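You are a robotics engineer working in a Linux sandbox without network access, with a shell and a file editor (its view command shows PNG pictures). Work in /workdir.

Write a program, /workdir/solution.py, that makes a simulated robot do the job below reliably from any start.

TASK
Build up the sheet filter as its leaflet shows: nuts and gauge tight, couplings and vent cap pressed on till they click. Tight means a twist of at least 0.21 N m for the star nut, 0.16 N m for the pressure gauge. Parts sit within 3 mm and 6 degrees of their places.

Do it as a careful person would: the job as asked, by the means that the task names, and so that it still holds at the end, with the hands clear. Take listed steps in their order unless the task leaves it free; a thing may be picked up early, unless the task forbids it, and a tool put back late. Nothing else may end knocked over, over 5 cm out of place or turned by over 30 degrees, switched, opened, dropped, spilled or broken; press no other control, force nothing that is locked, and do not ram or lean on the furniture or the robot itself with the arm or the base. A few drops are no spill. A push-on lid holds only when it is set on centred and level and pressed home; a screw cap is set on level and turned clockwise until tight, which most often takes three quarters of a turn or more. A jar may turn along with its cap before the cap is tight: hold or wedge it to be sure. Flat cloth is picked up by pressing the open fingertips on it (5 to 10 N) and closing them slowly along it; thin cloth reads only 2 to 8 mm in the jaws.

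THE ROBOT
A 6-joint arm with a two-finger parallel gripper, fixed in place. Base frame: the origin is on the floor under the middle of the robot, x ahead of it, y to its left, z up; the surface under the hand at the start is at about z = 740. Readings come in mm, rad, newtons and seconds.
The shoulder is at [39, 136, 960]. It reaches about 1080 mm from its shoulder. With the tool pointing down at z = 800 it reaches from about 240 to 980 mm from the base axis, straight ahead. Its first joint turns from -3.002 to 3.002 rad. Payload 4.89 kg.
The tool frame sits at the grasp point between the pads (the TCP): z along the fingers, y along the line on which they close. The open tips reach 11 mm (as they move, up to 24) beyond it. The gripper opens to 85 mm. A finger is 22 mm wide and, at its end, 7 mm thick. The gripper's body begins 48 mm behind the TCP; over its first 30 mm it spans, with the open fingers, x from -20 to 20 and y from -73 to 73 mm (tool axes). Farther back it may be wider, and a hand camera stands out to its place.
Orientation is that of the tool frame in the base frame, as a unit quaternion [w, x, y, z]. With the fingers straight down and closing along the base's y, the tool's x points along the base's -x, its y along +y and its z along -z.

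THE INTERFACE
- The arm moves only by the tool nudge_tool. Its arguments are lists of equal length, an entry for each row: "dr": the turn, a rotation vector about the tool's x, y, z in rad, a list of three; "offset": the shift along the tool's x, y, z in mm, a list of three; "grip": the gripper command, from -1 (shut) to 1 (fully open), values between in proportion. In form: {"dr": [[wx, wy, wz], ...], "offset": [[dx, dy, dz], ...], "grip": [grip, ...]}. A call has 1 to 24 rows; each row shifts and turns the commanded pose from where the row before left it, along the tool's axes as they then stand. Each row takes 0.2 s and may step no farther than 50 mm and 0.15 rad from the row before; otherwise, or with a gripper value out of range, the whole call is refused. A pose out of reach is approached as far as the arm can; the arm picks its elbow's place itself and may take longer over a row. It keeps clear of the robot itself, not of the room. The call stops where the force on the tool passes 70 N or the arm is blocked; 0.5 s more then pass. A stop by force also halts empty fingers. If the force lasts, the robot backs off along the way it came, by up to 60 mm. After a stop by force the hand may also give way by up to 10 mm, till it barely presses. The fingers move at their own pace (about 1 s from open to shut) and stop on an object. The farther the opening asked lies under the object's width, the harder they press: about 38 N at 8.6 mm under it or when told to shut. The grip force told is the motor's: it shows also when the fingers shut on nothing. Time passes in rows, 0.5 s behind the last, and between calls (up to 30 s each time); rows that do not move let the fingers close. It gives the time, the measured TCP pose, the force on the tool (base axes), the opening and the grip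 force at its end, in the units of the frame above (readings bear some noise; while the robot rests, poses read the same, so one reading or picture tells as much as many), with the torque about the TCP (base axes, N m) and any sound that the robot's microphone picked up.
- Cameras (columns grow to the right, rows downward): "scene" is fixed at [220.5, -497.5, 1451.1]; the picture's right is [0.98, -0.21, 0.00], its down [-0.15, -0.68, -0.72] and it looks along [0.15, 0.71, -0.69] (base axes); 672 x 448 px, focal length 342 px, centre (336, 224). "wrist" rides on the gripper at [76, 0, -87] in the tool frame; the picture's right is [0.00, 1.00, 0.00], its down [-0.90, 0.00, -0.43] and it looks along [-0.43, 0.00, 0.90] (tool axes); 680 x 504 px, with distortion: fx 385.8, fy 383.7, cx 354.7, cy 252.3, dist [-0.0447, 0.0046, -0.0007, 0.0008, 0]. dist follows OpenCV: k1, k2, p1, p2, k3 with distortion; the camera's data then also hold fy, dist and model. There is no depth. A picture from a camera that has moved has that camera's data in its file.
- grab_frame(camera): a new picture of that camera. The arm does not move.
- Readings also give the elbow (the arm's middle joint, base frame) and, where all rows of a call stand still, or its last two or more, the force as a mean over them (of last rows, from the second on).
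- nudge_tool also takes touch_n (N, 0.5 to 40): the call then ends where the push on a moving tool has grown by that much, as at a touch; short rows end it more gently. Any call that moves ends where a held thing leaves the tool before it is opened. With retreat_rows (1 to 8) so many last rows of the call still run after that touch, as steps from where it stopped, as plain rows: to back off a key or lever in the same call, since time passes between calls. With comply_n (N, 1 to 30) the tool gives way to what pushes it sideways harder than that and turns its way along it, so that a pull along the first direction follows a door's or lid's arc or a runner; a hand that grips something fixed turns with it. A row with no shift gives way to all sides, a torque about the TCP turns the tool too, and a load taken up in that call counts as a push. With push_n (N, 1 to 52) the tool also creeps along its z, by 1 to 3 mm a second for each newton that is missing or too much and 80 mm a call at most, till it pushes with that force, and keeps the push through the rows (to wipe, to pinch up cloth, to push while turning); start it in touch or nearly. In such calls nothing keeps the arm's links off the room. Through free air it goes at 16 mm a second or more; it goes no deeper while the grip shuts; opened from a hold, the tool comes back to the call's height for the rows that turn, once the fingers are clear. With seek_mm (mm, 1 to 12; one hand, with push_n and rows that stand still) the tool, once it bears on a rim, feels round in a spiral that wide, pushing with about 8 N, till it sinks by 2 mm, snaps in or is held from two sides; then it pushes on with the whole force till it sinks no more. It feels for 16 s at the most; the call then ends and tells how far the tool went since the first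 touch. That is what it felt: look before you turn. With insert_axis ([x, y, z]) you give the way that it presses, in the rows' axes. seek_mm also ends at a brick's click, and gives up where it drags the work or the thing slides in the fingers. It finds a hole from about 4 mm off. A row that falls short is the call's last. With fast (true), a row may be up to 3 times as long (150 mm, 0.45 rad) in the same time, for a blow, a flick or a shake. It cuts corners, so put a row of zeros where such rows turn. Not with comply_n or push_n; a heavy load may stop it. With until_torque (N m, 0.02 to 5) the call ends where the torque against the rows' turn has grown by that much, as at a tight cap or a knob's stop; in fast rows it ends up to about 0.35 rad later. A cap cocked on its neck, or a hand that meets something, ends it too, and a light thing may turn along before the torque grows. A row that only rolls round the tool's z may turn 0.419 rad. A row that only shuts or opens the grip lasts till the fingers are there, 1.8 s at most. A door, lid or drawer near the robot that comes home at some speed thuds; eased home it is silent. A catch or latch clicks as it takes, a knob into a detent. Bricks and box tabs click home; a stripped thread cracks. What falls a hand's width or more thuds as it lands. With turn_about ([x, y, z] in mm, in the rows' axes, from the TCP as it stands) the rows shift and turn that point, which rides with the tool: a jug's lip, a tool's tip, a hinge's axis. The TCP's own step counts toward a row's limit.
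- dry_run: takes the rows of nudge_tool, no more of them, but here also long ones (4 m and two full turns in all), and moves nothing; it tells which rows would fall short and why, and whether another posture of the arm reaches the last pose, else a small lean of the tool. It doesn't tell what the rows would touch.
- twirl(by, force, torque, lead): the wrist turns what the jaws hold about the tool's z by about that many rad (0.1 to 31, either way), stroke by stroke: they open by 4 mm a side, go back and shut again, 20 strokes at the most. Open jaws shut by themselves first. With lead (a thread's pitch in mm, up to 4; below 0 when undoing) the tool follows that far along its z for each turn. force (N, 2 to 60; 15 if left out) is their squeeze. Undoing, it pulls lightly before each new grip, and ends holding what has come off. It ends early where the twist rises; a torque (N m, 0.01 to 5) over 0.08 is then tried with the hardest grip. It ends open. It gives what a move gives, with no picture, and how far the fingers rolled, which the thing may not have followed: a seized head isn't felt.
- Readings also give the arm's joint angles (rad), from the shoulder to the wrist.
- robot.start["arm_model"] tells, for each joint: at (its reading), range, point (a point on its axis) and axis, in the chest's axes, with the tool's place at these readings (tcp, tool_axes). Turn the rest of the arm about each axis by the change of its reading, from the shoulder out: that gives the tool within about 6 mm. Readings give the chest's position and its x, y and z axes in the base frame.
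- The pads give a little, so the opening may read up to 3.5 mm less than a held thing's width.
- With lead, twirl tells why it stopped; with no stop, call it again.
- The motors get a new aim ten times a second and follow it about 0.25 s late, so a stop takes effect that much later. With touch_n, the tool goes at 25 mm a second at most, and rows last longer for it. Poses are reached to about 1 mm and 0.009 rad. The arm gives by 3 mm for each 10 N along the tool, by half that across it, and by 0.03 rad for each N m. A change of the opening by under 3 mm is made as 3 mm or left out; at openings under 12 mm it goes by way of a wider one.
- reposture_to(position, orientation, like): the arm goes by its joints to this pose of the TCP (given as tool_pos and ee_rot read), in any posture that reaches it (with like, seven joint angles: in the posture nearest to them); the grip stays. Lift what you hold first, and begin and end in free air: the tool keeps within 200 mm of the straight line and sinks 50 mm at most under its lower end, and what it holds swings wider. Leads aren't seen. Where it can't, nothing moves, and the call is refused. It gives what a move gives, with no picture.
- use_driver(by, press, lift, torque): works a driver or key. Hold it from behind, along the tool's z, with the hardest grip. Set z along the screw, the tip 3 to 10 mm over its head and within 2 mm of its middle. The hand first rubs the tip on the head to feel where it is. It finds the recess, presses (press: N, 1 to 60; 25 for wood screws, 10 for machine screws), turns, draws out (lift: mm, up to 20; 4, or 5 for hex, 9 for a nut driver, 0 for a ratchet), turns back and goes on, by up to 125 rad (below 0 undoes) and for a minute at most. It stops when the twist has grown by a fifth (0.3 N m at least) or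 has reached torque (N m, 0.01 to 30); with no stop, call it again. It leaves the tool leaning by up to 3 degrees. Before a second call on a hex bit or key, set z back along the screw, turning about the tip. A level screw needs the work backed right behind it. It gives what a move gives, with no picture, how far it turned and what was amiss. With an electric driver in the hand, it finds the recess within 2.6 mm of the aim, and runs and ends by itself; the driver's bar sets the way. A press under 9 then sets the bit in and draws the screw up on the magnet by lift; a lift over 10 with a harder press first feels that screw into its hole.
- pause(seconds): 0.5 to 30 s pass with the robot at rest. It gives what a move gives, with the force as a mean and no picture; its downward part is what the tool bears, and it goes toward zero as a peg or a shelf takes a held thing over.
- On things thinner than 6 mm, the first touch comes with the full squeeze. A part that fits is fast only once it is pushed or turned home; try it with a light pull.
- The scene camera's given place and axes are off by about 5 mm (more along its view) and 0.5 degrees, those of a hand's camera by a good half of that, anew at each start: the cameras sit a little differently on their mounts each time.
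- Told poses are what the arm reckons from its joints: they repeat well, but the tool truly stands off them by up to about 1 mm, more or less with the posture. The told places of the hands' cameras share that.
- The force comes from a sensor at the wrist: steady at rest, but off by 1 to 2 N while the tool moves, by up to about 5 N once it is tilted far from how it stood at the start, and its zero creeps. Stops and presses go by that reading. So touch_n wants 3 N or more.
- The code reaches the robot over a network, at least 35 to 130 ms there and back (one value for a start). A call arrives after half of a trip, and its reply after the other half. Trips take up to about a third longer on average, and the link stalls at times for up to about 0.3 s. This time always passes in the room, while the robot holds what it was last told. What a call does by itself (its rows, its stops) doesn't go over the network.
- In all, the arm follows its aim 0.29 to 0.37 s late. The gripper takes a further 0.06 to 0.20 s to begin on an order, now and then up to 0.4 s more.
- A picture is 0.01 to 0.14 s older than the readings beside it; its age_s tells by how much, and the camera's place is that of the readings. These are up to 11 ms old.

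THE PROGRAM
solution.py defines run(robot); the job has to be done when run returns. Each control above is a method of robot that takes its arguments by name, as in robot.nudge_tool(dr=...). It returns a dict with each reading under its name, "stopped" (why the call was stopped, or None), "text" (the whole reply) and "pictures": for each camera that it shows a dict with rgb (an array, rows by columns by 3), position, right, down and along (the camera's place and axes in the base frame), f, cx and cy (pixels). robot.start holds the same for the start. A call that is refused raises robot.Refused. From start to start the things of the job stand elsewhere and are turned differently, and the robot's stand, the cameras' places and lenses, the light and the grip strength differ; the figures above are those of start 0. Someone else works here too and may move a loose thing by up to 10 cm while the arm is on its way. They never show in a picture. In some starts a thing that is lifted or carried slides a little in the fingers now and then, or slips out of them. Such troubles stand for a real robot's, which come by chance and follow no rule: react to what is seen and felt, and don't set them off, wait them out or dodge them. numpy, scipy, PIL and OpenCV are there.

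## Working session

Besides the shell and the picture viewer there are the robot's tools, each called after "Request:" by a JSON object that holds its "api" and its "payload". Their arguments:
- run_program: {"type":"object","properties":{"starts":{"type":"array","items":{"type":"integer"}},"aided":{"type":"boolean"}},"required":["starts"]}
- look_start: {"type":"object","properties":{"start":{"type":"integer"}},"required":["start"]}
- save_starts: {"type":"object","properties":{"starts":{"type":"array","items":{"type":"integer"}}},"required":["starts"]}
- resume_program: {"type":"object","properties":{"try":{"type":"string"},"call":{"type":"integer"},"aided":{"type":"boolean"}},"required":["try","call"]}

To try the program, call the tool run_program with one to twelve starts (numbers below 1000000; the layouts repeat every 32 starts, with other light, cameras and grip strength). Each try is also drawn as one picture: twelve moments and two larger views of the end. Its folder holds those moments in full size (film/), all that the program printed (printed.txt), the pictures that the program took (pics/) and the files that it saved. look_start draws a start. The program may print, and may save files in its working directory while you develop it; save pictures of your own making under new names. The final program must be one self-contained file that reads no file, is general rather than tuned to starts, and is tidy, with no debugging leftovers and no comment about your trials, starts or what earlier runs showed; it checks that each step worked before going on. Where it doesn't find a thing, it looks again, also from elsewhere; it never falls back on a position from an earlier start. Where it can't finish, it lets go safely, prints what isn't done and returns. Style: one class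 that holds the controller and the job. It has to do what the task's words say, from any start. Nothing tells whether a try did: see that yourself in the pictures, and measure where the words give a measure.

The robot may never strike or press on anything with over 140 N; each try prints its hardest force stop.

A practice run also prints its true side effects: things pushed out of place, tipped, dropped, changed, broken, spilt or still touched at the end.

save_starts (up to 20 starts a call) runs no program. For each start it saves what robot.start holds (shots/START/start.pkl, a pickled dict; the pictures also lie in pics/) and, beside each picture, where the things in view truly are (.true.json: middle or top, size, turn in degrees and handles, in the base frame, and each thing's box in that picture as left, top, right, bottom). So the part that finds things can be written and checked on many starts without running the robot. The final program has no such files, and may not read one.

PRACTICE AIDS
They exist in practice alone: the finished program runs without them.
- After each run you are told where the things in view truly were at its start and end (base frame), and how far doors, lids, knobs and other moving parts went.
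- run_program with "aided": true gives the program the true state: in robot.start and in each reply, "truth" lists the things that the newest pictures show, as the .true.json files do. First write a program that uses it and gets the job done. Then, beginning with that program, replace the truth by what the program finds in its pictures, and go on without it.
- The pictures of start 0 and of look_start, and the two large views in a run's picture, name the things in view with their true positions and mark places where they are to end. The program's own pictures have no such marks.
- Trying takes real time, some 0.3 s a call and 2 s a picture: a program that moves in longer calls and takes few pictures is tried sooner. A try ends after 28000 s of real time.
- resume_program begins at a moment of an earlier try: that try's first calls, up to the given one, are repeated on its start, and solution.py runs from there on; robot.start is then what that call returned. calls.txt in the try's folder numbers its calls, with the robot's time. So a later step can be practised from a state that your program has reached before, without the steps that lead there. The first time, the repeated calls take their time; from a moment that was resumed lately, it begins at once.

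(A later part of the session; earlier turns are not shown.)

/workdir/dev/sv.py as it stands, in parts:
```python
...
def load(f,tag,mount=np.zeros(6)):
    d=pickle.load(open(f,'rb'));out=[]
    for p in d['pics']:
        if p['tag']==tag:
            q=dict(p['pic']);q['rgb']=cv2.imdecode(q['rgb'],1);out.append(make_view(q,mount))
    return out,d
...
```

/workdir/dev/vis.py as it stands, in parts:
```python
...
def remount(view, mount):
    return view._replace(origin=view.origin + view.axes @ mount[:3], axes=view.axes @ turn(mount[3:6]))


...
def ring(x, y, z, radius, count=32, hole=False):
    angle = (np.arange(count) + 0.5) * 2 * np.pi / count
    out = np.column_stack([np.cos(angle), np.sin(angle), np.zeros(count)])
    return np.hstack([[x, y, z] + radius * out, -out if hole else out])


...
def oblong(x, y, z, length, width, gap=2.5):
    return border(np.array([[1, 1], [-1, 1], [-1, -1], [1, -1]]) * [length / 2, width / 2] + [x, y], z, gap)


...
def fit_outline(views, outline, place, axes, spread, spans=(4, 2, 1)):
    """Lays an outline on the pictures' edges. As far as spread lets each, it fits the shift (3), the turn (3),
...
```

View /workdir/dev/a.png

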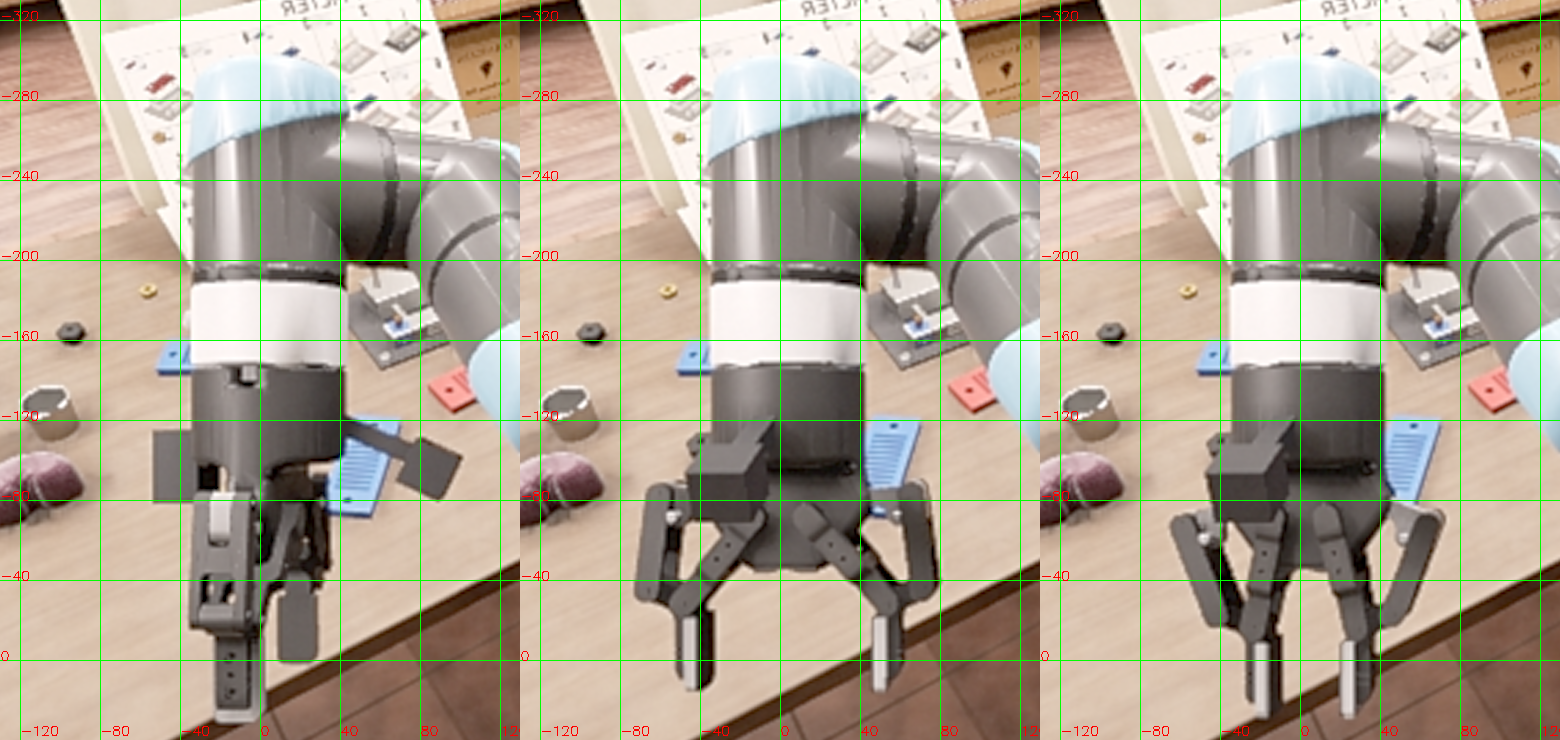

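```bash
cd /workdir; export OMP_NUM_THREADS=1 OPENBLAS_NUM_THREADS=1; cat > dev/t.py <<'EOF'
from dev.sv import *
F=dict(plate=oblong(0,-28,8,200,150,6),man=oblong(0,-74,29,147,24,5),block=oblong(0,0,38,128,50,6),dr=ring(-60,-74,29,12,20),db=ring(60,-74,29,12,20),
 pr=ring(-60,-74,43,5,12),pb=ring(60,-74,43,5,12),stud=ring(0,-74,39.5,4,12),r0=ring(-52,0,128,3,12),r1=ring(52,0,128,3,12))
use=np.vstack([F[k] for k in ('plate','man','block','dr','db')])
res={k:[] for k in F}
for f in FILES:
    V,d=load(f,'cal');o,A=d['base'];t=time.time()
    fit=fit_outline(V,use,o,A,[5,5,0,0,0,.03,.3,4,4,4,.01,.01,.01],(8,4,2,1))
    print(f[5:16],fit.place,round(np.degrees(np.arctan2(fit.axes[1,0],fit.axes[0,0])),2),fit.hits.mean(1),round(fit.growth,2),fit.mount[:3],fit.mount[3:]*1e3,round(time.time()-t,1))
    W=[remount(v,fit.mount) for v in V]
    for k,e in F.items():
        g=fit_outline(W,e,fit.place,fit.axes,[1,1,2,0,0,0,1],(1.5,1,1))
        res[k].append([*fit.axes.T@(g.place-fit.place),g.growth,g.hits.mean()])
for k in F:print(k,np.mean(res[k],0),np.std(res[k],0))
EOF
python -m dev.t
```

```text
019_start1/ [633.45 491.44 740.  ] -44.91 [0.46 0.56 0.5  0.52 0.69] -0.05 [-0.14  3.42 -4.12] [ 4.16  0.43 -0.98] 0.1
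020_start0/ [598.05 385.86 740.  ] -44.91 [0.56 0.57 0.5  0.54 0.66] -0.03 [-1.17  3.86  0.62] [4.4  1.04 0.17] 0.1
020_start11 [704.5  350.39 740.  ] -45.36 [0.53 0.61 0.5  0.55 0.69] -0.2 [ 0.72  1.87 -7.64] [ 1.4  -0.03  0.42] 0.1
020_start19 [632.45 420.47 740.  ] -44.79 [0.43 0.56 0.44 0.5  0.62] 0.13 [1.63 4.38 1.68] [ 5.8  -1.57 -3.24] 0.1
020_start20 [695.63  49.16 740.  ] -89.74 [0.55 0.57 0.49 0.59] 0.28 [-0.54  2.7  -6.43] [-3.45  2.57  0.98] 0.1
020_start21 [632.36 491.11 740.  ] -45.3 [0.52 0.57 0.51 0.56 0.68] 0.03 [ 1.41  3.62 -9.49] [ 3.89 -2.9  -1.09] 0.1
020_start22 [669.26 455.5  740.  ] -44.91 [0.49 0.53 0.49 0.49 0.53] 0.08 [ 0.74  2.17 -1.28] [-0.71 -0.1  -0.31] 0.1
020_start26 [703.97 340.55 740.  ] -45.17 [0.21 0.54 0.36 0.12 0.11] 0.07 [-0.53 -0.04 -5.88] [ 0.66 -5.35 -3.54] 0.1
020_start29 [ 533.72 -533.61  740.  ] 44.72 [0.45 0.52 0.56 0.59 0.64] -0.06 [-3.08 -1.15 -7.02] [-2.77  2.55  2.66] 0.1
020_start4/ [738.88 384.21 740.  ] -45.11 [0.6  0.55 0.51 0.6  0.66] -0.05 [-0.89  0.11 -7.18] [ 6.78 -1.3  -1.05] 0.1
plate [-0.18 -0.03  0.26 -0.42  0.65] [0.11 0.25 0.74 0.26 0.13]
man [-0.15 -0.31  0.78  0.36  0.85] [0.24 0.17 0.63 0.17 0.16]
block [-0.03  0.35  0.71  0.48  0.78] [0.29 0.18 0.6  0.19 0.19]
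dr [-0.92 -0.5   2.3   0.42  0.76] [0.25 0.3  1.   0.2  0.18]
db [ 0.38 -0.64  2.39  0.39  0.76] [0.35 0.26 1.22 0.23 0.17]
pr [-0.28 -0.22  0.29 -0.25  0.54] [0.26 0.18 0.7  0.18 0.13]
pb [ 0.27 -0.42  1.05 -0.51  0.61] [0.38 0.21 0.79 0.35 0.15]
stud [-0.1  -0.66  1.35 -1.05  0.82] [0.14 0.07 0.41 0.09 0.19]
r0 [-0.56  0.07  1.6   0.07  0.6 ] [0.27 0.17 1.09 0.09 0.23]
r1 [ 0.21  0.04  1.74 -0.01  0.59] [0.25 0.17 0.9  0.15 0.21]
```

```bash
cd /workdir; ls; ls dev; wc -l dev/*.py; cat dev/vis.py
```

```text
dev
mk.sh
pics
runs
shots
solution.py
start0
a.png
b.png
ba.py
c.png
col.py
core.py
e1.py
e_survey.py
lay.png
lib0.py
lib1.py
m_scene0.png
m_scene1.png
m_scene2.png
m_scene3.png
m_wrist0.png
m_wrist1.png
m_wrist2.png
m_wrist3.png
mont.py
rect.py
sv.py
t.py
t3.py
tab.py
tab2.py
tab3.py
tri.py
vis.py
vw.py
   56 dev/ba.py
   18 dev/col.py
  101 dev/core.py
    9 dev/e1.py
   32 dev/e_survey.py
  138 dev/lib0.py
  106 dev/lib1.py
   18 dev/mont.py
   24 dev/rect.py
   16 dev/sv.py
   14 dev/t.py
   16 dev/t3.py
   10 dev/tab.py
   26 dev/tab2.py
   11 dev/tab3.py
   24 dev/tri.py
  196 dev/vis.py
   12 dev/vw.py
  827 total
from collections import namedtuple

import cv2
import numpy as np
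from scipy.spatial.transform import Rotation

UP = np.array([0.0, 0.0, 1.0])
TABLE = 740.0
View = namedtuple("View", "rgb soft origin axes focal centre dist")


def turn(rotvec):
    return Rotation.from_rotvec(rotvec).as_matrix()


def heading(angle):
    return np.array([np.cos(angle), np.sin(angle), 0.0])


def ramp(value, low, high):
    return np.clip((value - low) / (high - low), 0, 1)


def make_view(picture, mount):
    rgb = picture["rgb"].astype(np.float32)
    axes = np.column_stack([picture["right"], picture["down"], picture["along"]])
    view = View(rgb, np.sqrt(rgb + 4), np.array(picture["position"], float), axes,
                np.array([picture["f"], picture.get("fy", picture["f"])]),
                np.array([picture["cx"], picture["cy"]]), picture.get("dist", np.zeros(5)))
    return remount(view, mount)


def remount(view, mount):
    return view._replace(origin=view.origin + view.axes @ mount[:3], axes=view.axes @ turn(mount[3:6]))


def project(view, points):
    local = (points - view.origin) @ view.axes
    depth = np.maximum(local[..., 2], 1.0)
    x, y = np.clip(local[..., 0] / depth, -1.5, 1.5), np.clip(local[..., 1] / depth, -1.5, 1.5)
    k1, k2, p1, p2, k3 = view.dist
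    r2 = x * x + y * y
    gain = 1 + r2 * (k1 + r2 * (k2 + r2 * k3))
    bent = [x * gain + 2 * p1 * x * y + p2 * (r2 + 2 * x * x), y * gain + p1 * (r2 + 2 * y * y) + 2 * p2 * x * y]
    return np.stack(bent, -1) * view.focal + view.centre


def lookup(image, pixels, how=cv2.INTER_LINEAR):
    return cv2.remap(image, pixels.astype(np.float32), None, how, borderMode=cv2.BORDER_REPLICATE)


def in_sight(view, pixels, margin=4):
    return np.all((pixels > margin) & (pixels < np.array(view.rgb.shape[1::-1]) - 1 - margin), -1)


def ring(x, y, z, radius, count=32, hole=False):
    angle = (np.arange(count) + 0.5) * 2 * np.pi / count
    out = np.column_stack([np.cos(angle), np.sin(angle), np.zeros(count)])
    return np.hstack([[x, y, z] + radius * out, -out if hole else out])


def border(corners, z, gap=2.5):
    rows = []
    corners = np.array(corners, float)
    for a, b in zip(corners, np.roll(corners, -1, 0)):
        length = np.linalg.norm(b - a)
        along = (b - a) / length
        count = max(1, round((length - 2) / gap))
        for s in 1 + (np.arange(count) + 0.5) * (length - 2) / count:
            rows.append([*(a + s * along), z, along[1], -along[0], 0])
    return np.array(rows)


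def oblong(x, y, z, length, width, gap=2.5):
    return border(np.array([[1, 1], [-1, 1], [-1, -1], [1, -1]]) * [length / 2, width / 2] + [x, y], z, gap)


def find_edges(view, points, normals, span, first=0.4):
    """Pixels of the first clear edge met along each normal, the normals in the picture, and which were found."""
    at = project(view, points)
    tangent = project(view, points + np.cross(UP, normals)) - at
    across = np.column_stack([tangent[:, 1], -tangent[:, 0]]) / (np.linalg.norm(tangent, axis=1)[:, None] + 1e-9)
    scale = np.sum((project(view, points + normals) - at) * across, 1)
    across *= np.sign(scale)[:, None]
    reach = np.clip(np.abs(scale) * span, 2.0, 30.0)
    steps = np.arange(-reach.max() - 1, reach.max() + 1.01, 0.25)
    line = at[:, None] + steps[None, :, None] * across[:, None]
    side = across[:, None, ::-1] * [1, -1]
    profile = sum(lookup(view.soft, line + k * side, cv2.INTER_CUBIC) for k in (-1, 0, 1)) / 3
    profile = cv2.GaussianBlur(profile, (13, 1), 2.0)
    slope = np.linalg.norm(np.gradient(profile, axis=1), axis=2) * 4
    middle = slope[:, 1:-1] * (np.abs(steps[1:-1]) <= reach[:, None])
    peak = (middle >= slope[:, :-2]) & (middle > slope[:, 2:]) & (middle > 0.3)
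    peak &= middle >= first * (middle * peak).max(1, keepdims=True)
    k, i = peak.argmax(1) + 1, np.arange(len(at))
    left, top, right = slope[i, k - 1], slope[i, k], slope[i, k + 1]
    shift = steps[k] + 0.125 * np.clip((left - right) / np.minimum(left - 2 * top + right, -1e-6), -1, 1)
    return at + shift[:, None] * across, across, peak.any(1) & in_sight(view, at)


def solve(residual, x, spread, scale, rounds=4):
    """Robust Gauss-Newton fit of x, which the given spreads hold near zero."""
    for _ in range(rounds):
        r = residual(x)
        jacobian = np.column_stack([(residual(x + step) - r) * 1e3 for step in np.diag(spread * 1e-3)])
        weight = 1 / (1 + (r / scale) ** 2) ** 2
        normal = jacobian.T @ (jacobian * weight[:, None]) + np.eye(len(x))
        x = x - spread * np.linalg.solve(normal, jacobian.T @ (r * weight) + x / spread)
    return x


Fit = namedtuple("Fit", "place axes hits growth mount")


def fit_outline(views, outline, place, axes, spread, spans=(4, 2, 1)):
    """Lays an outline on the pictures' edges. As far as spread lets each, it fits the shift (3), the turn (3),
    the outline's growth and, if spread goes on, the shift (3) and turn (3) of the camera on its mount."""
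    spread = np.array(spread, float) + 1e-6
    x = np.zeros(len(spread))

    def posed(x):
        turned = axes @ turn(x[3:6])
        normals = outline[:, 3:] @ turned.T
        return place + axes @ x[:3] + outline[:, :3] @ turned.T + x[6] * normals, normals

    def mounted(x):
        return [remount(view, x[7:]) for view in views] if len(x) > 7 else views

    for span in spans:
        found = [find_edges(view, *posed(x), span) for view in mounted(x)]

        def residual(x):
            points = posed(x)[0]
            return np.concatenate([np.sum((project(view, points) - edges) * across, 1) * clear
                                   for view, (edges, across, clear) in zip(mounted(x), found)])

        pixel = views[-1].focal[0] / np.linalg.norm(place - views[-1].origin)
        x = solve(residual, x, spread, max(0.8, 0.6 * span * pixel))
    hits = np.array([clear for _, _, clear in found]) & (np.abs(residual(x)) < 1.0).reshape(len(views), -1)
    return Fit(place + axes @ x[:3], axes @ turn(x[3:6]), hits, x[6], x[7:])


def tints(view):
    """How much each pixel looks red, blue, yellow, white and black, with the table's wood as the reference."""
    log = np.log(cv2.GaussianBlur(view.rgb, (0, 0), 0.6) + 12)
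    colour = np.stack([log[..., 0] - log[..., 1], log[..., 1] - log[..., 2], log[..., 1]], -1)
    wood = colour[(np.abs(colour[..., :2] - 0.2).max(-1) < 0.12) & (colour[..., 2] > 4.2)]
    warm, gold, light = np.moveaxis(colour - (np.median(wood, 0) if len(wood) > 5000 else [0.2, 0.2, 4.9]), -1, 0)
    blue = ramp(-warm - gold, 0.55, 0.75)
    grey = ramp(-warm - gold, 0.12, 0.25) * (1 - blue)
    return {"red": ramp(warm - np.maximum(gold, 0), 0.17, 0.35), "blue": blue,
            "yellow": ramp(gold - 0.5 * np.maximum(warm, 0), 0.12, 0.3), "white": grey * ramp(light, -0.2, 0.1),
            "black": np.maximum(grey * ramp(-light, -0.1, 0.2), ramp(-light, 0.8, 1.2))}


def spots(view, tint, height, smallest, largest):
    """Where the patches of a tint lie at that height, if their areas are within the bounds."""
    _, _, stats, middles = cv2.connectedComponentsWithStats((tint > 0.5).astype(np.uint8))
    found = []
    for area, middle in zip(stats[1:, cv2.CC_STAT_AREA], middles[1:]):
        ray = view.axes @ [*(middle - view.centre) / view.focal, 1]
        if ray[2] < -0.3 and area > 8:
            place = unproject(view, middle, height)
            if smallest < area * (view.origin[2] - height) ** 2 / -ray[2] ** 3 / view.focal.prod() < largest:
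                found.append(place)
    return found


def sight_line(view, pixel):
    camera = np.array([[view.focal[0], 0, view.centre[0]], [0, view.focal[1], view.centre[1]], [0, 0, 1]])
    flat = cv2.undistortPoints(np.array([[pixel]], float), camera, np.array(view.dist, float))[0, 0]
    return view.axes @ [*flat, 1]


def unproject(view, pixel, height):
    ray = sight_line(view, pixel)
    return view.origin + ray * (height - view.origin[2]) / ray[2]


FLAT = np.vstack([oblong(0, 0, 0, 130, 52), ring(52, 0, 0, 4.9, hole=True), ring(-52, 0, 0, 4.9, hole=True)])
BASE_EDGES = np.vstack([oblong(0, -28, 8, 200, 150, 6), oblong(0, -74, 29, 147, 24, 5), oblong(0, 0, 38, 128, 50, 6),
                        ring(60, -74, 29, 12, 16), ring(-60, -74, 29, 12, 16)])


def find_base(view):
    tint = tints(view)
    best = None
    for red in spots(view, tint["red"], TABLE + 29, 100, 1200):
        for blue in spots(view, tint["blue"], TABLE + 29, 100, 1200):
            if abs(np.linalg.norm(blue - red) - 120) < 14:
                axes = turn(UP * np.arctan2(*(blue - red)[1::-1]))
                place = (red + blue) / 2 - axes @ [0, -74, 29]
                fit = fit_outline([view], BASE_EDGES, place, axes, [8, 8, 4, 0, 0, 0.08, 0.3], (12, 7, 4, 2))
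                if best is None or fit.hits.mean() > best.hits.mean():
                    best = fit
    return best
```

```bash
cd /workdir; cat dev/core.py; cat dev/lib1.py; cat dev/sv.py; cat dev/e_survey.py; cat mk.sh
```

```text
UPPER_ARM, FOREARM, SIDE_STEP, WRIST_LINK, HAND = 425.0, 392.0, 134.0, 100.0, 242.0
ROLL_LIMIT = 3.0


def hand_axes(yaw, tilt=0.0):
    """Tool axes with x toward yaw and the fingers down, then tilted about the closing line to point toward yaw."""
    return turn(UP * yaw) @ np.diag([1.0, -1.0, -1.0]) @ turn([0, tilt, 0])


def tip_reach(opening):
    return np.sqrt(57.1 ** 2 - (opening / 2 - 4.9) ** 2) - 32.0


def posture_of(pivot, place, axes):
    """The arm's azimuth, the wrist's distance and height from the shoulder, and the hand's pitch, lean and roll."""
    x, z = axes[:, 0], axes[:, 2]
    wrist = place - HAND * z - pivot
    azimuth = np.arctan2(wrist[1], wrist[0]) - np.arcsin(min(SIDE_STEP / np.hypot(*wrist[:2]), 1))
    ahead, left = heading(azimuth), heading(azimuth + np.pi / 2)
    pitch = np.arctan2(z @ ahead, -z[2])
    link = -np.cos(pitch) * ahead - np.sin(pitch) * UP
    joint = wrist + WRIST_LINK * link
    roll = np.arctan2(np.cross(link, x) @ z, link @ x)
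    return np.array([azimuth, joint @ ahead, joint[2], pitch, np.arcsin(z @ left), roll])


def pose_of(pivot, posture):
    azimuth, distance, height, pitch, lean, roll = posture
    ahead, left = heading(azimuth), heading(azimuth + np.pi / 2)
    link = -np.cos(pitch) * ahead - np.sin(pitch) * UP
    z = np.cos(lean) * (np.sin(pitch) * ahead - np.cos(pitch) * UP) + np.sin(lean) * left
    x = np.cos(roll) * link + np.sin(roll) * np.cross(z, link)
    place = pivot + distance * ahead + height * UP + SIDE_STEP * left - WRIST_LINK * link + HAND * z
    return place, np.column_stack([x, np.cross(z, x), z])


def rotvec(axes):
    return Rotation.from_matrix(axes).as_rotvec()


class Core:
    def __init__(self, robot):
        self.robot = robot
        self.state = robot.start
        self.pivot = np.array([60.0, 0, 960])
        self.aim, self.aim_axes = self.pose()
        self.opening = 85.0
        self.mount = np.zeros(6)

    def pose(self):
        w, x, y, z = self.state["ee_rot"]
        return np.array(self.state["tool_pos"], float), Rotation.from_quat([x, y, z, w]).as_matrix()

    def follow(self, poses, **options):
        """Leads the tool through the poses; tells whether it got to the last one."""
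        for first in range(0, len(poses), 24):
            turns, shifts, start = [], [], self.aim
            for place, axes in poses[first:first + 24]:
                turns.append(rotvec(self.aim_axes.T @ axes).tolist())
                shifts.append((self.aim_axes.T @ (place - self.aim)).tolist())
                self.aim, self.aim_axes = place, axes
            grip = [float(np.clip(self.opening / 42.5 - 1, -1, 1))] * len(turns)
            self.state = self.robot.nudge_tool(dr=turns, offset=shifts, grip=grip, **options)
            place, axes = self.pose()
            way = self.aim - start
            if self.state["stopped"] and "touch_n" in options and way @ way > 1e-6:
                self.aim = start + way * ((place - start) @ way) / (way @ way)
            miss, twist = place - self.aim, rotvec(self.aim_axes.T @ axes)
            if np.linalg.norm(miss) > 4 or np.linalg.norm(twist) > 0.03:
                self.aim, self.aim_axes = place, axes
                return False
            if self.state["stopped"]:
                return False
            if not options and np.linalg.norm(self.state["contact_force"]) < 3:
                self.aim = self.aim + miss * (1 if np.linalg.norm(miss) > 1.5 else 0.2)
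                self.aim_axes = self.aim_axes @ turn(twist * (1 if np.linalg.norm(twist) > 0.008 else 0.2))
        return True

    def slide(self, place, axes=None, step=40.0, **options):
        twist = np.zeros(3) if axes is None else rotvec(self.aim_axes.T @ axes)
        way = np.asarray(place, float) - self.aim
        count = int(max(np.linalg.norm(way) / step, np.linalg.norm(twist) / 0.14)) + 1
        parts = np.arange(1, count + 1) / count
        return self.follow([(self.aim + way * s, self.aim_axes @ turn(twist * s)) for s in parts], **options)

    def swing(self, place, axes):
        start, end = posture_of(self.pivot, self.aim, self.aim_axes), posture_of(self.pivot, place, axes)
        for count in range(1, 200):
            poses = [pose_of(self.pivot, start + (end - start) * s) for s in np.linspace(0, 1, count + 1)]
            if all(np.linalg.norm(b[0] - a[0]) < 45 and np.linalg.norm(rotvec(a[1].T @ b[1])) < 0.145
                   for a, b in zip(poses, poses[1:])):
                return self.follow(poses[1:])

    def hold_still(self, rows=1, **options):
        return self.follow([(self.aim, self.aim_axes)] * rows, **options)

    def set_jaws(self, opening):
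        self.opening = opening
        self.hold_still()
        return self.state["gripper_width"]

import pickle
np.set_printoptions(precision=2,suppress=True,linewidth=200)
O=np.array([597.88,385.84,740]);BY=np.radians(-45.04);U=heading(BY);V=heading(BY+np.pi/2);Z=UP
CAL=np.array([-1.587,.488,4.114,-.00236,.00288,.00152])
class D(Core):
    def __init__(s,robot):
        super().__init__(robot);s.mount=CAL
        l=s.state;s.opening=l['gripper_width']-(3 if l['gripper_force']>5 else 0)-(6 if l['gripper_force']>28 else 0)
    def show(s,tag='',full=True):
        l=s.state
        print(tag,'t',l['clock'],'p',l['tool_pos'],'F',l['contact_force'],'T',l['wrist_torque'],'w',l['gripper_width'],l['gripper_force'],'stop',l['stopped'])
        known=('clock','tool_pos','ee_rot','contact_force','wrist_torque','gripper_width','gripper_force','joint angles','elbow','joints allow','chest','mean force')
        for l in l['text'].split('\n'):
            if not l.startswith(known) and l!=s.state['stopped']:print('    >>',l)
    def view(s,name,cam='wrist'):
        r=s.robot.grab_frame(camera=cam);pic=r['pictures'][cam]
        pickle.dump(dict(pic=pic,last={k:v for k,v in s.state.items() if k!='pictures'},truth=r.get('truth')),open(name+'.pkl','wb'))
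        s.truth=r.get('truth',[]);return make_view(pic,s.mount)
    def near(s,name,c):
        tr=s.truth['things'] if isinstance(s.truth,dict) else s.truth
        t=[t for t in tr if t['name']==name];t.sort(key=lambda t:np.hypot(*(np.array(t['centre'][:2])-c[:2])))
        return t[0]
    def best(s,p,yaw,period=np.pi,tilt=0,roll=0.):
        c=[hand_axes(yaw+k*period,tilt) for k in range(round(2*np.pi/period))]
        return min(c,key=lambda R:abs(posture_of(s.pivot,np.array(p,float),R)[5]-roll))
    def up(s,z=920): s.slide([*s.aim[:2],z])
    def over(s,p,R,z=920,**kw):
        if s.aim[2]<z-5: s.up(z)
        if not s.swing(np.array([p[0],p[1],max(z,p[2])]),R):s.show('SWING FAILED')
        if p[2]<z: s.slide(p,R,**kw)
    def pickflat(s,name,c,yaw,ztop,tipz,sq,tag):
        c=np.array(c,float);s.opening=66
        R=s.best([*c,800],np.radians(yaw));s.over([*c,ztop+100],R)
        v=s.view(tag+'a');t=s.near(name,c)
        if np.hypot(*(np.array(t['centre'][:2])-c))>4:
            print('moved',t);return s.pickflat(name,t['centre'][:2],t['yaw'],ztop,tipz,sq,tag)
        cc,A,ok,g=fit_outline(v,FLAT,np.array([*t['centre'][:2],ztop]),turn([0,0,np.radians(t['yaw'])]),[3,3,0,0,0,.03,.3])
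        R=s.best(cc,np.arctan2(A[1,0],A[0,0]))
        s.slide([*cc[:2],tipz+40],R);s.slide([*cc[:2],tipz+20.6],R,touch_n=8)
        s.set_jaws(52-sq);s.show(tag+' closed')
        s.up()
    def inhand(s,tag):
        v=s.view(tag);p,R=s.pose()
        cc,A,ok,g=fit_outline(v,FLAT,p+R@[0,0,13],R@np.diag([1,-1,-1.]),[5,2,5,.03,.1,.05,.3],(5,3,1.5,1))
        loc=R.T@(cc-p);Al=R.T@A
        print(tag,'inhand',loc,np.degrees(rotvec(Al@np.diag([1,-1,-1.]))),round(ok.mean(),2),round(g,2))
        return loc,Al
    def placeflat(s,thick,level,tag):
        R=hand_axes(BY+np.pi);s.over([*O[:2],910],R)
        if s.state['gripper_force']<5:
            s.view(tag+'lost');return False
        loc,Al=s.inhand(tag+'h')
        want=turn([0,0,BY+np.pi]);R=want@Al.T
        at=lambda h:O+Z*(h+thick)-R@loc
        bottom=lambda:(s.pose()[0]+R@loc)[2]-740-thick
        s.slide(at(140),R);s.slide(at(132),R);print('err',s.pose()[0]-at(132))
        s.slide(at(level-1.5),R,touch_n=6);s.show('in');print(tag,'bottom at',bottom(),'want',level)
        for k in range(6):
            h=bottom()
            if h<level+2:break
            d=[U,-U,V,-V,U+V,-U-V][k]*.9
            s.slide(s.aim+Z*2,R);s.slide(at(h+2)+d,R);s.slide(at(level-1.5)+d,R,touch_n=6);s.show('retry');print('bottom at',bottom())
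        s.view(tag+'d')
        s.set_jaws(62);s.up();return True
    def circle(s,v,c,rings,spread=(3,3,0,0,0,0,.3)):
        o=np.vstack([ring(0,0,0,r,hole=h) for r,h in rings])
        cc,A,ok,g=fit_outline(v,o,np.array(c,float),np.eye(3),spread,(3,1.5,1));return cc,round(ok.mean(),2),round(g,2)
    def pickround(s,name,c,ztop,rings,tipz,w,tag,yaw=None,period=np.pi,sq=9):
        c=np.array(c,float);s.opening=w+16
        R=s.best([*c,800],np.arctan2(c[1],c[0]-60) if yaw is None else yaw,period);s.over([*c,ztop+70],R)
        v=s.view(tag+'a');t=s.near(name,c);print(t)
        cc,ok,g=s.circle(v,[*t['centre'][:2],ztop],rings) if rings else (np.array(t['centre']),0,0);print(tag,cc,ok,g)
        s.slide([*cc[:2],tipz+40],R);s.slide([*cc[:2],tipz+tip_reach(w)],R,touch_n=8)
        s.set_jaws(w-sq);s.show(tag+' closed');s.up(900);s.show('up')
        return s.state['gripper_force']>5
    def fixstack(a):
        a.set_jaws(66)
        c=np.array([714,439,753.]);R=a.best(c,np.radians(26));a.over([*c[:2],860],R)
        v=a.view('la');t=a.near('filter sheet',c);print(t);A=turn([0,0,np.radians(t['yaw'])])
        cc,A,ok,g=fit_outline(v,FLAT,np.array(t['centre'])+Z*2,A,[3,3,5,.1,.1,.03,.2],(6,4,2,1));print(cc,A[:,2],ok.mean(),g)
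        if A[:,0]@R[:,0]<0:A=A@np.diag([-1,-1,1.])
        R=A@np.diag([1,-1,-1.])
        a.slide(cc-R[:,2]*40,R);a.slide(cc-R[:,2]*15,R,touch_n=5,step=10);a.show('down');a.slide(a.aim-R[:,2]*.5);a.set_jaws(49);a.show('closed');a.up()
        a.placeflat(4,86,'s3')
        a.pickflat('pressure cover',(791,387),133,754,745,9,'c');a.placeflat(14,90,'c')
    def collar(a,c,rod):
        R=hand_axes(BY+np.pi)
        while not a.pickround('thrust collar',c,749,[(9.65,0),(4.4,1)],741,19.3,'col'):pass
        a.over(rod+Z*165,R);v=a.view('colh');p,Rm=a.pose()
        cc,ok,g=a.circle(v,p-Z*16,[(9.65,0),(4.4,1)],(2,1,3,0,0,0,.2));loc=Rm.T@(cc-p);print('inhand',loc,ok,g)
        top=loc[2];loc[2]=0
        at=lambda h:rod+Z*(h+9+top)-R@loc
        a.slide(at(131));a.slide(at(102),touch_n=5,step=10);a.show('straight');h=a.pose()[0][2]-top-749;print('bottom',h)
        if h>106:a.hold_still(3,push_n=10,seek_mm=4);a.show('seek');print('bottom',a.pose()[0][2]-top-749)
        a.set_jaws(30);a.up(900)
    def creep(a,name,p,yaw,w,n,stop):
        a.opening=w+12;a.over(p,hand_axes(yaw));a.hold_still(3);t0=a.state['wrist_torque'][2];a.set_jaws(w-12);a.show('gripped')
        for i in range(n):
            a.slide(p,hand_axes(yaw-.03*(i+1)));R=a.pose()[1];t=a.state['wrist_torque'][2]-t0
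            a.view('x');print(i,'yaw %.1f'%np.degrees(np.arctan2(R[1,0],R[0,0])),'T %.2f'%t,a.near(name,p)['yaw'])
            if t>stop:break
        a.set_jaws(w+12);a.view('x');print(a.near(name,p));a.up()
    def presstop(a,p,R,f=50):
        a.opening=0;a.over(p+Z*(24+10),R);a.slide(p+Z*(24-12),touch_n=5,step=10);a.show('top touch')
        a.hold_still(10,push_n=f);a.show('top press');a.aim,a.aim_axes=a.pose();a.up()
import pickle,json,sys,time,glob
exec(open('dev/vis.py').read())
from dev.mont import mont
np.set_printoptions(precision=2,suppress=True,linewidth=200)
def load(f,tag,mount=np.zeros(6)):
    d=pickle.load(open(f,'rb'));out=[]
    for p in d['pics']:
        if p['tag']==tag:
            q=dict(p['pic']);q['rgb']=cv2.imdecode(q['rgb'],1);out.append(make_view(q,mount))
    return out,d
FILES=sorted(glob.glob('runs/*/survey.pkl'))
def paint(t):
    im=np.zeros(t['red'].shape+(3,));im[:]=(60,90,60)
    for k,c in dict(white=(255,255,255),black=(0,0,0),red=(0,0,255),blue=(255,80,0),yellow=(0,230,255)).items():im+=(np.array(c)-im)*t[k][...,None]
    return im.astype(np.uint8)
def bgr(v):return v.rgb[...,::-1].astype(np.uint8).copy()
def run(robot):
    a=D(robot);a.mount=np.zeros(6);a.opening=85;truth={};n=0
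    def look(tag):
        r=robot.grab_frame(camera='wrist');pic=dict(r['pictures']['wrist'])
        v=make_view(pic,a.mount);pic['rgb']=cv2.imencode('.png',pic['rgb'])[1]
        for t in r['truth']:truth[(t['name'],*t['centre'])]=t
        pics.append(dict(tag=tag,pic=pic,truth=r['truth'],pose=a.pose()));return v
    pics=[]
    for t in robot.start['truth']:truth[(t['name'],*t['centre'])]=t
    f=find_base(make_view(robot.start['pictures']['wrist'],a.mount))
    a.up(max(1080,a.aim[2]));home=a.aim.copy()
    for roll in (-1.3,1.3,2.7,-2.7):
        if f and f.hits.mean()>.5:break
        q=posture_of(a.pivot,a.aim,a.aim_axes);az=np.arctan2(home[1],home[0]-60)
        a.swing(home,hand_axes(q[0]+np.pi-roll));f=find_base(look('around'))
    if not(f and f.hits.mean()>.5):print('no base');return
    o=f.place.copy();o[2]=740;A=f.axes;by=np.arctan2(A[1,0],A[0,0]);print('base',o,np.degrees(by),len(pics))
    for vv,us in ((-230,(-400,-200,0,200,400)),(60,(400,200,0,-200,-400))):
        for uu in us:
            t=o+A@[uu,vv,335];d=t-a.pivot;az=np.arctan2(d[1],d[0]);r=np.hypot(*d[:2]);rr=np.clip(r-10,330,820)
            tilt=np.arctan2(r-10-rr,335)
            p=a.pivot+heading(az)*rr;p[2]=1075
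            if not a.swing(p,hand_axes(az+np.pi,-tilt)):a.show('short')
            look('survey')
    a.swing(o+A@[0,-30,335],a.best(o,by))
    c=sorted([hand_axes(by+k*np.pi/2) for k in range(4)],key=lambda R:posture_of(a.pivot,o+Z*180,R)[5])
    for R in c:
        if abs(posture_of(a.pivot,o+Z*180,R)[5])>2.95:continue
        if not a.swing(o+A@[0,-35,185]-R[:,0]*35,R):a.show('short')
        look('cal')
    a.up(1000);look('cal')
    pickle.dump(dict(pics=pics,truth=list(truth.values()),base=(o,A)),open('survey.pkl','wb'))
cat dev/vis.py dev/core.py dev/lib1.py dev/e1.py > solution.py
```

```bash
cd /workdir; cat dev/t.py; cat dev/mont.py; cat dev/tab3.py; ls runs; cat start0/pics/000_scene.true.json 2>/dev/null | head -50; ls shots/0 shots/0/pics; nproc
```

```text
from dev.sv import *
F=dict(plate=oblong(0,-28,8,200,150,6),man=oblong(0,-74,29,147,24,5),block=oblong(0,0,38,128,50,6),dr=ring(-60,-74,29,12,20),db=ring(60,-74,29,12,20),
 pr=ring(-60,-74,43,5,12),pb=ring(60,-74,43,5,12),stud=ring(0,-74,39.5,4,12),r0=ring(-52,0,128,3,12),r1=ring(52,0,128,3,12))
use=np.vstack([F[k] for k in ('plate','man','block','dr','db')])
res={k:[] for k in F}
for f in FILES:
    V,d=load(f,'cal');o,A=d['base'];t=time.time()
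    fit=fit_outline(V,use,o,A,[5,5,0,0,0,.03,.3,4,4,4,.01,.01,.01],(8,4,2,1))
    print(f[5:16],fit.place,round(np.degrees(np.arctan2(fit.axes[1,0],fit.axes[0,0])),2),fit.hits.mean(1),round(fit.growth,2),fit.mount[:3],fit.mount[3:]*1e3,round(time.time()-t,1))
    W=[remount(v,fit.mount) for v in V]
    for k,e in F.items():
        g=fit_outline(W,e,fit.place,fit.axes,[1,1,2,0,0,0,1],(1.5,1,1))
        res[k].append([*fit.axes.T@(g.place-fit.place),g.growth,g.hits.mean()])
for k in F:print(k,np.mean(res[k],0),np.std(res[k],0))
import pickle,cv2,numpy as np,sys
def mont(ims,cols):
    h=max(i.shape[0] for i in ims);w=max(i.shape[1] for i in ims)
    rows=(len(ims)+cols-1)//cols
    M=np.zeros((rows*h,cols*w,3),np.uint8)
    for k,i in enumerate(ims):
        M[k//cols*h:k//cols*h+i.shape[0],k%cols*w:k%cols*w+i.shape[1]]=i
    return M
if __name__=='__main__':
  for cam in('scene','wrist'):
    for g in range(4):
        ims=[]
        for s in range(g*6,g*6+6):
            d=pickle.load(open(f'shots/{s}/start.pkl','rb'))
            im=d['pictures'][cam]['rgb'][...,::-1].copy()
            cv2.putText(im,str(s),(5,25),0,1,(0,255,0),2)
            ims.append(im)
        cv2.imwrite(f'dev/m_{cam}{g}.png',mont(ims,3))
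import pickle,json,numpy as np,glob
np.set_printoptions(precision=1,suppress=True,linewidth=200)
ab={'filter sheet':'S','filter plate':'P','pressure cover':'CV','thrust collar':'col','star nut':'nut','pressure gauge':'G','hose coupling':'cpl','vent cap':'cap','sheet rest':'rest'}
for s in range(32):
    st=pickle.load(open(f'shots/{s}/start.pkl','rb'));m=st['arm_model'];P=np.array(m['point'])
    th={}
    for f in glob.glob(f'shots/{s}/pics/*.true.json'):
        for t in json.load(open(f))['things']: th[(t['name'],*t['centre'])]=t
    far=sorted([(round(float(np.hypot(t['centre'][0]-60,t['centre'][1]))),ab.get(t['name'],t['name']),round((t['yaw']-np.degrees(np.arctan2(t['centre'][1],t['centre'][0]-60))+180)%360-180)) for t in th.values() if t['name'] in ab])
    z=set(t['foot_top_z'][0] for t in th.values() if t['name'] in ab)
    print(s,st['chest position'],P[0],z,len(far),'min',far[0][:2],' '.join('%s%d/%d'%(n,r,y) for r,n,y in far if r>895))
003_start5
004_start0
005_start0
006_start0
007_start0
008_start0
009_start0
010_start0
011_start0
012_start0
013_start0
014_start0
015_start0
016_start0
017_start0
018_start0
019_start1
020_start0
020_start11
020_start16
020_start19
020_start20
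020_start21
020_start22
020_start26
020_start29
020_start3
020_start4
020_start7
021_start0
shots/0:
pics
start.pkl

shots/0/pics:
000_scene.json
000_scene.png
000_scene.true.json
000_wrist.json
000_wrist.png
000_wrist.true.json
2
```

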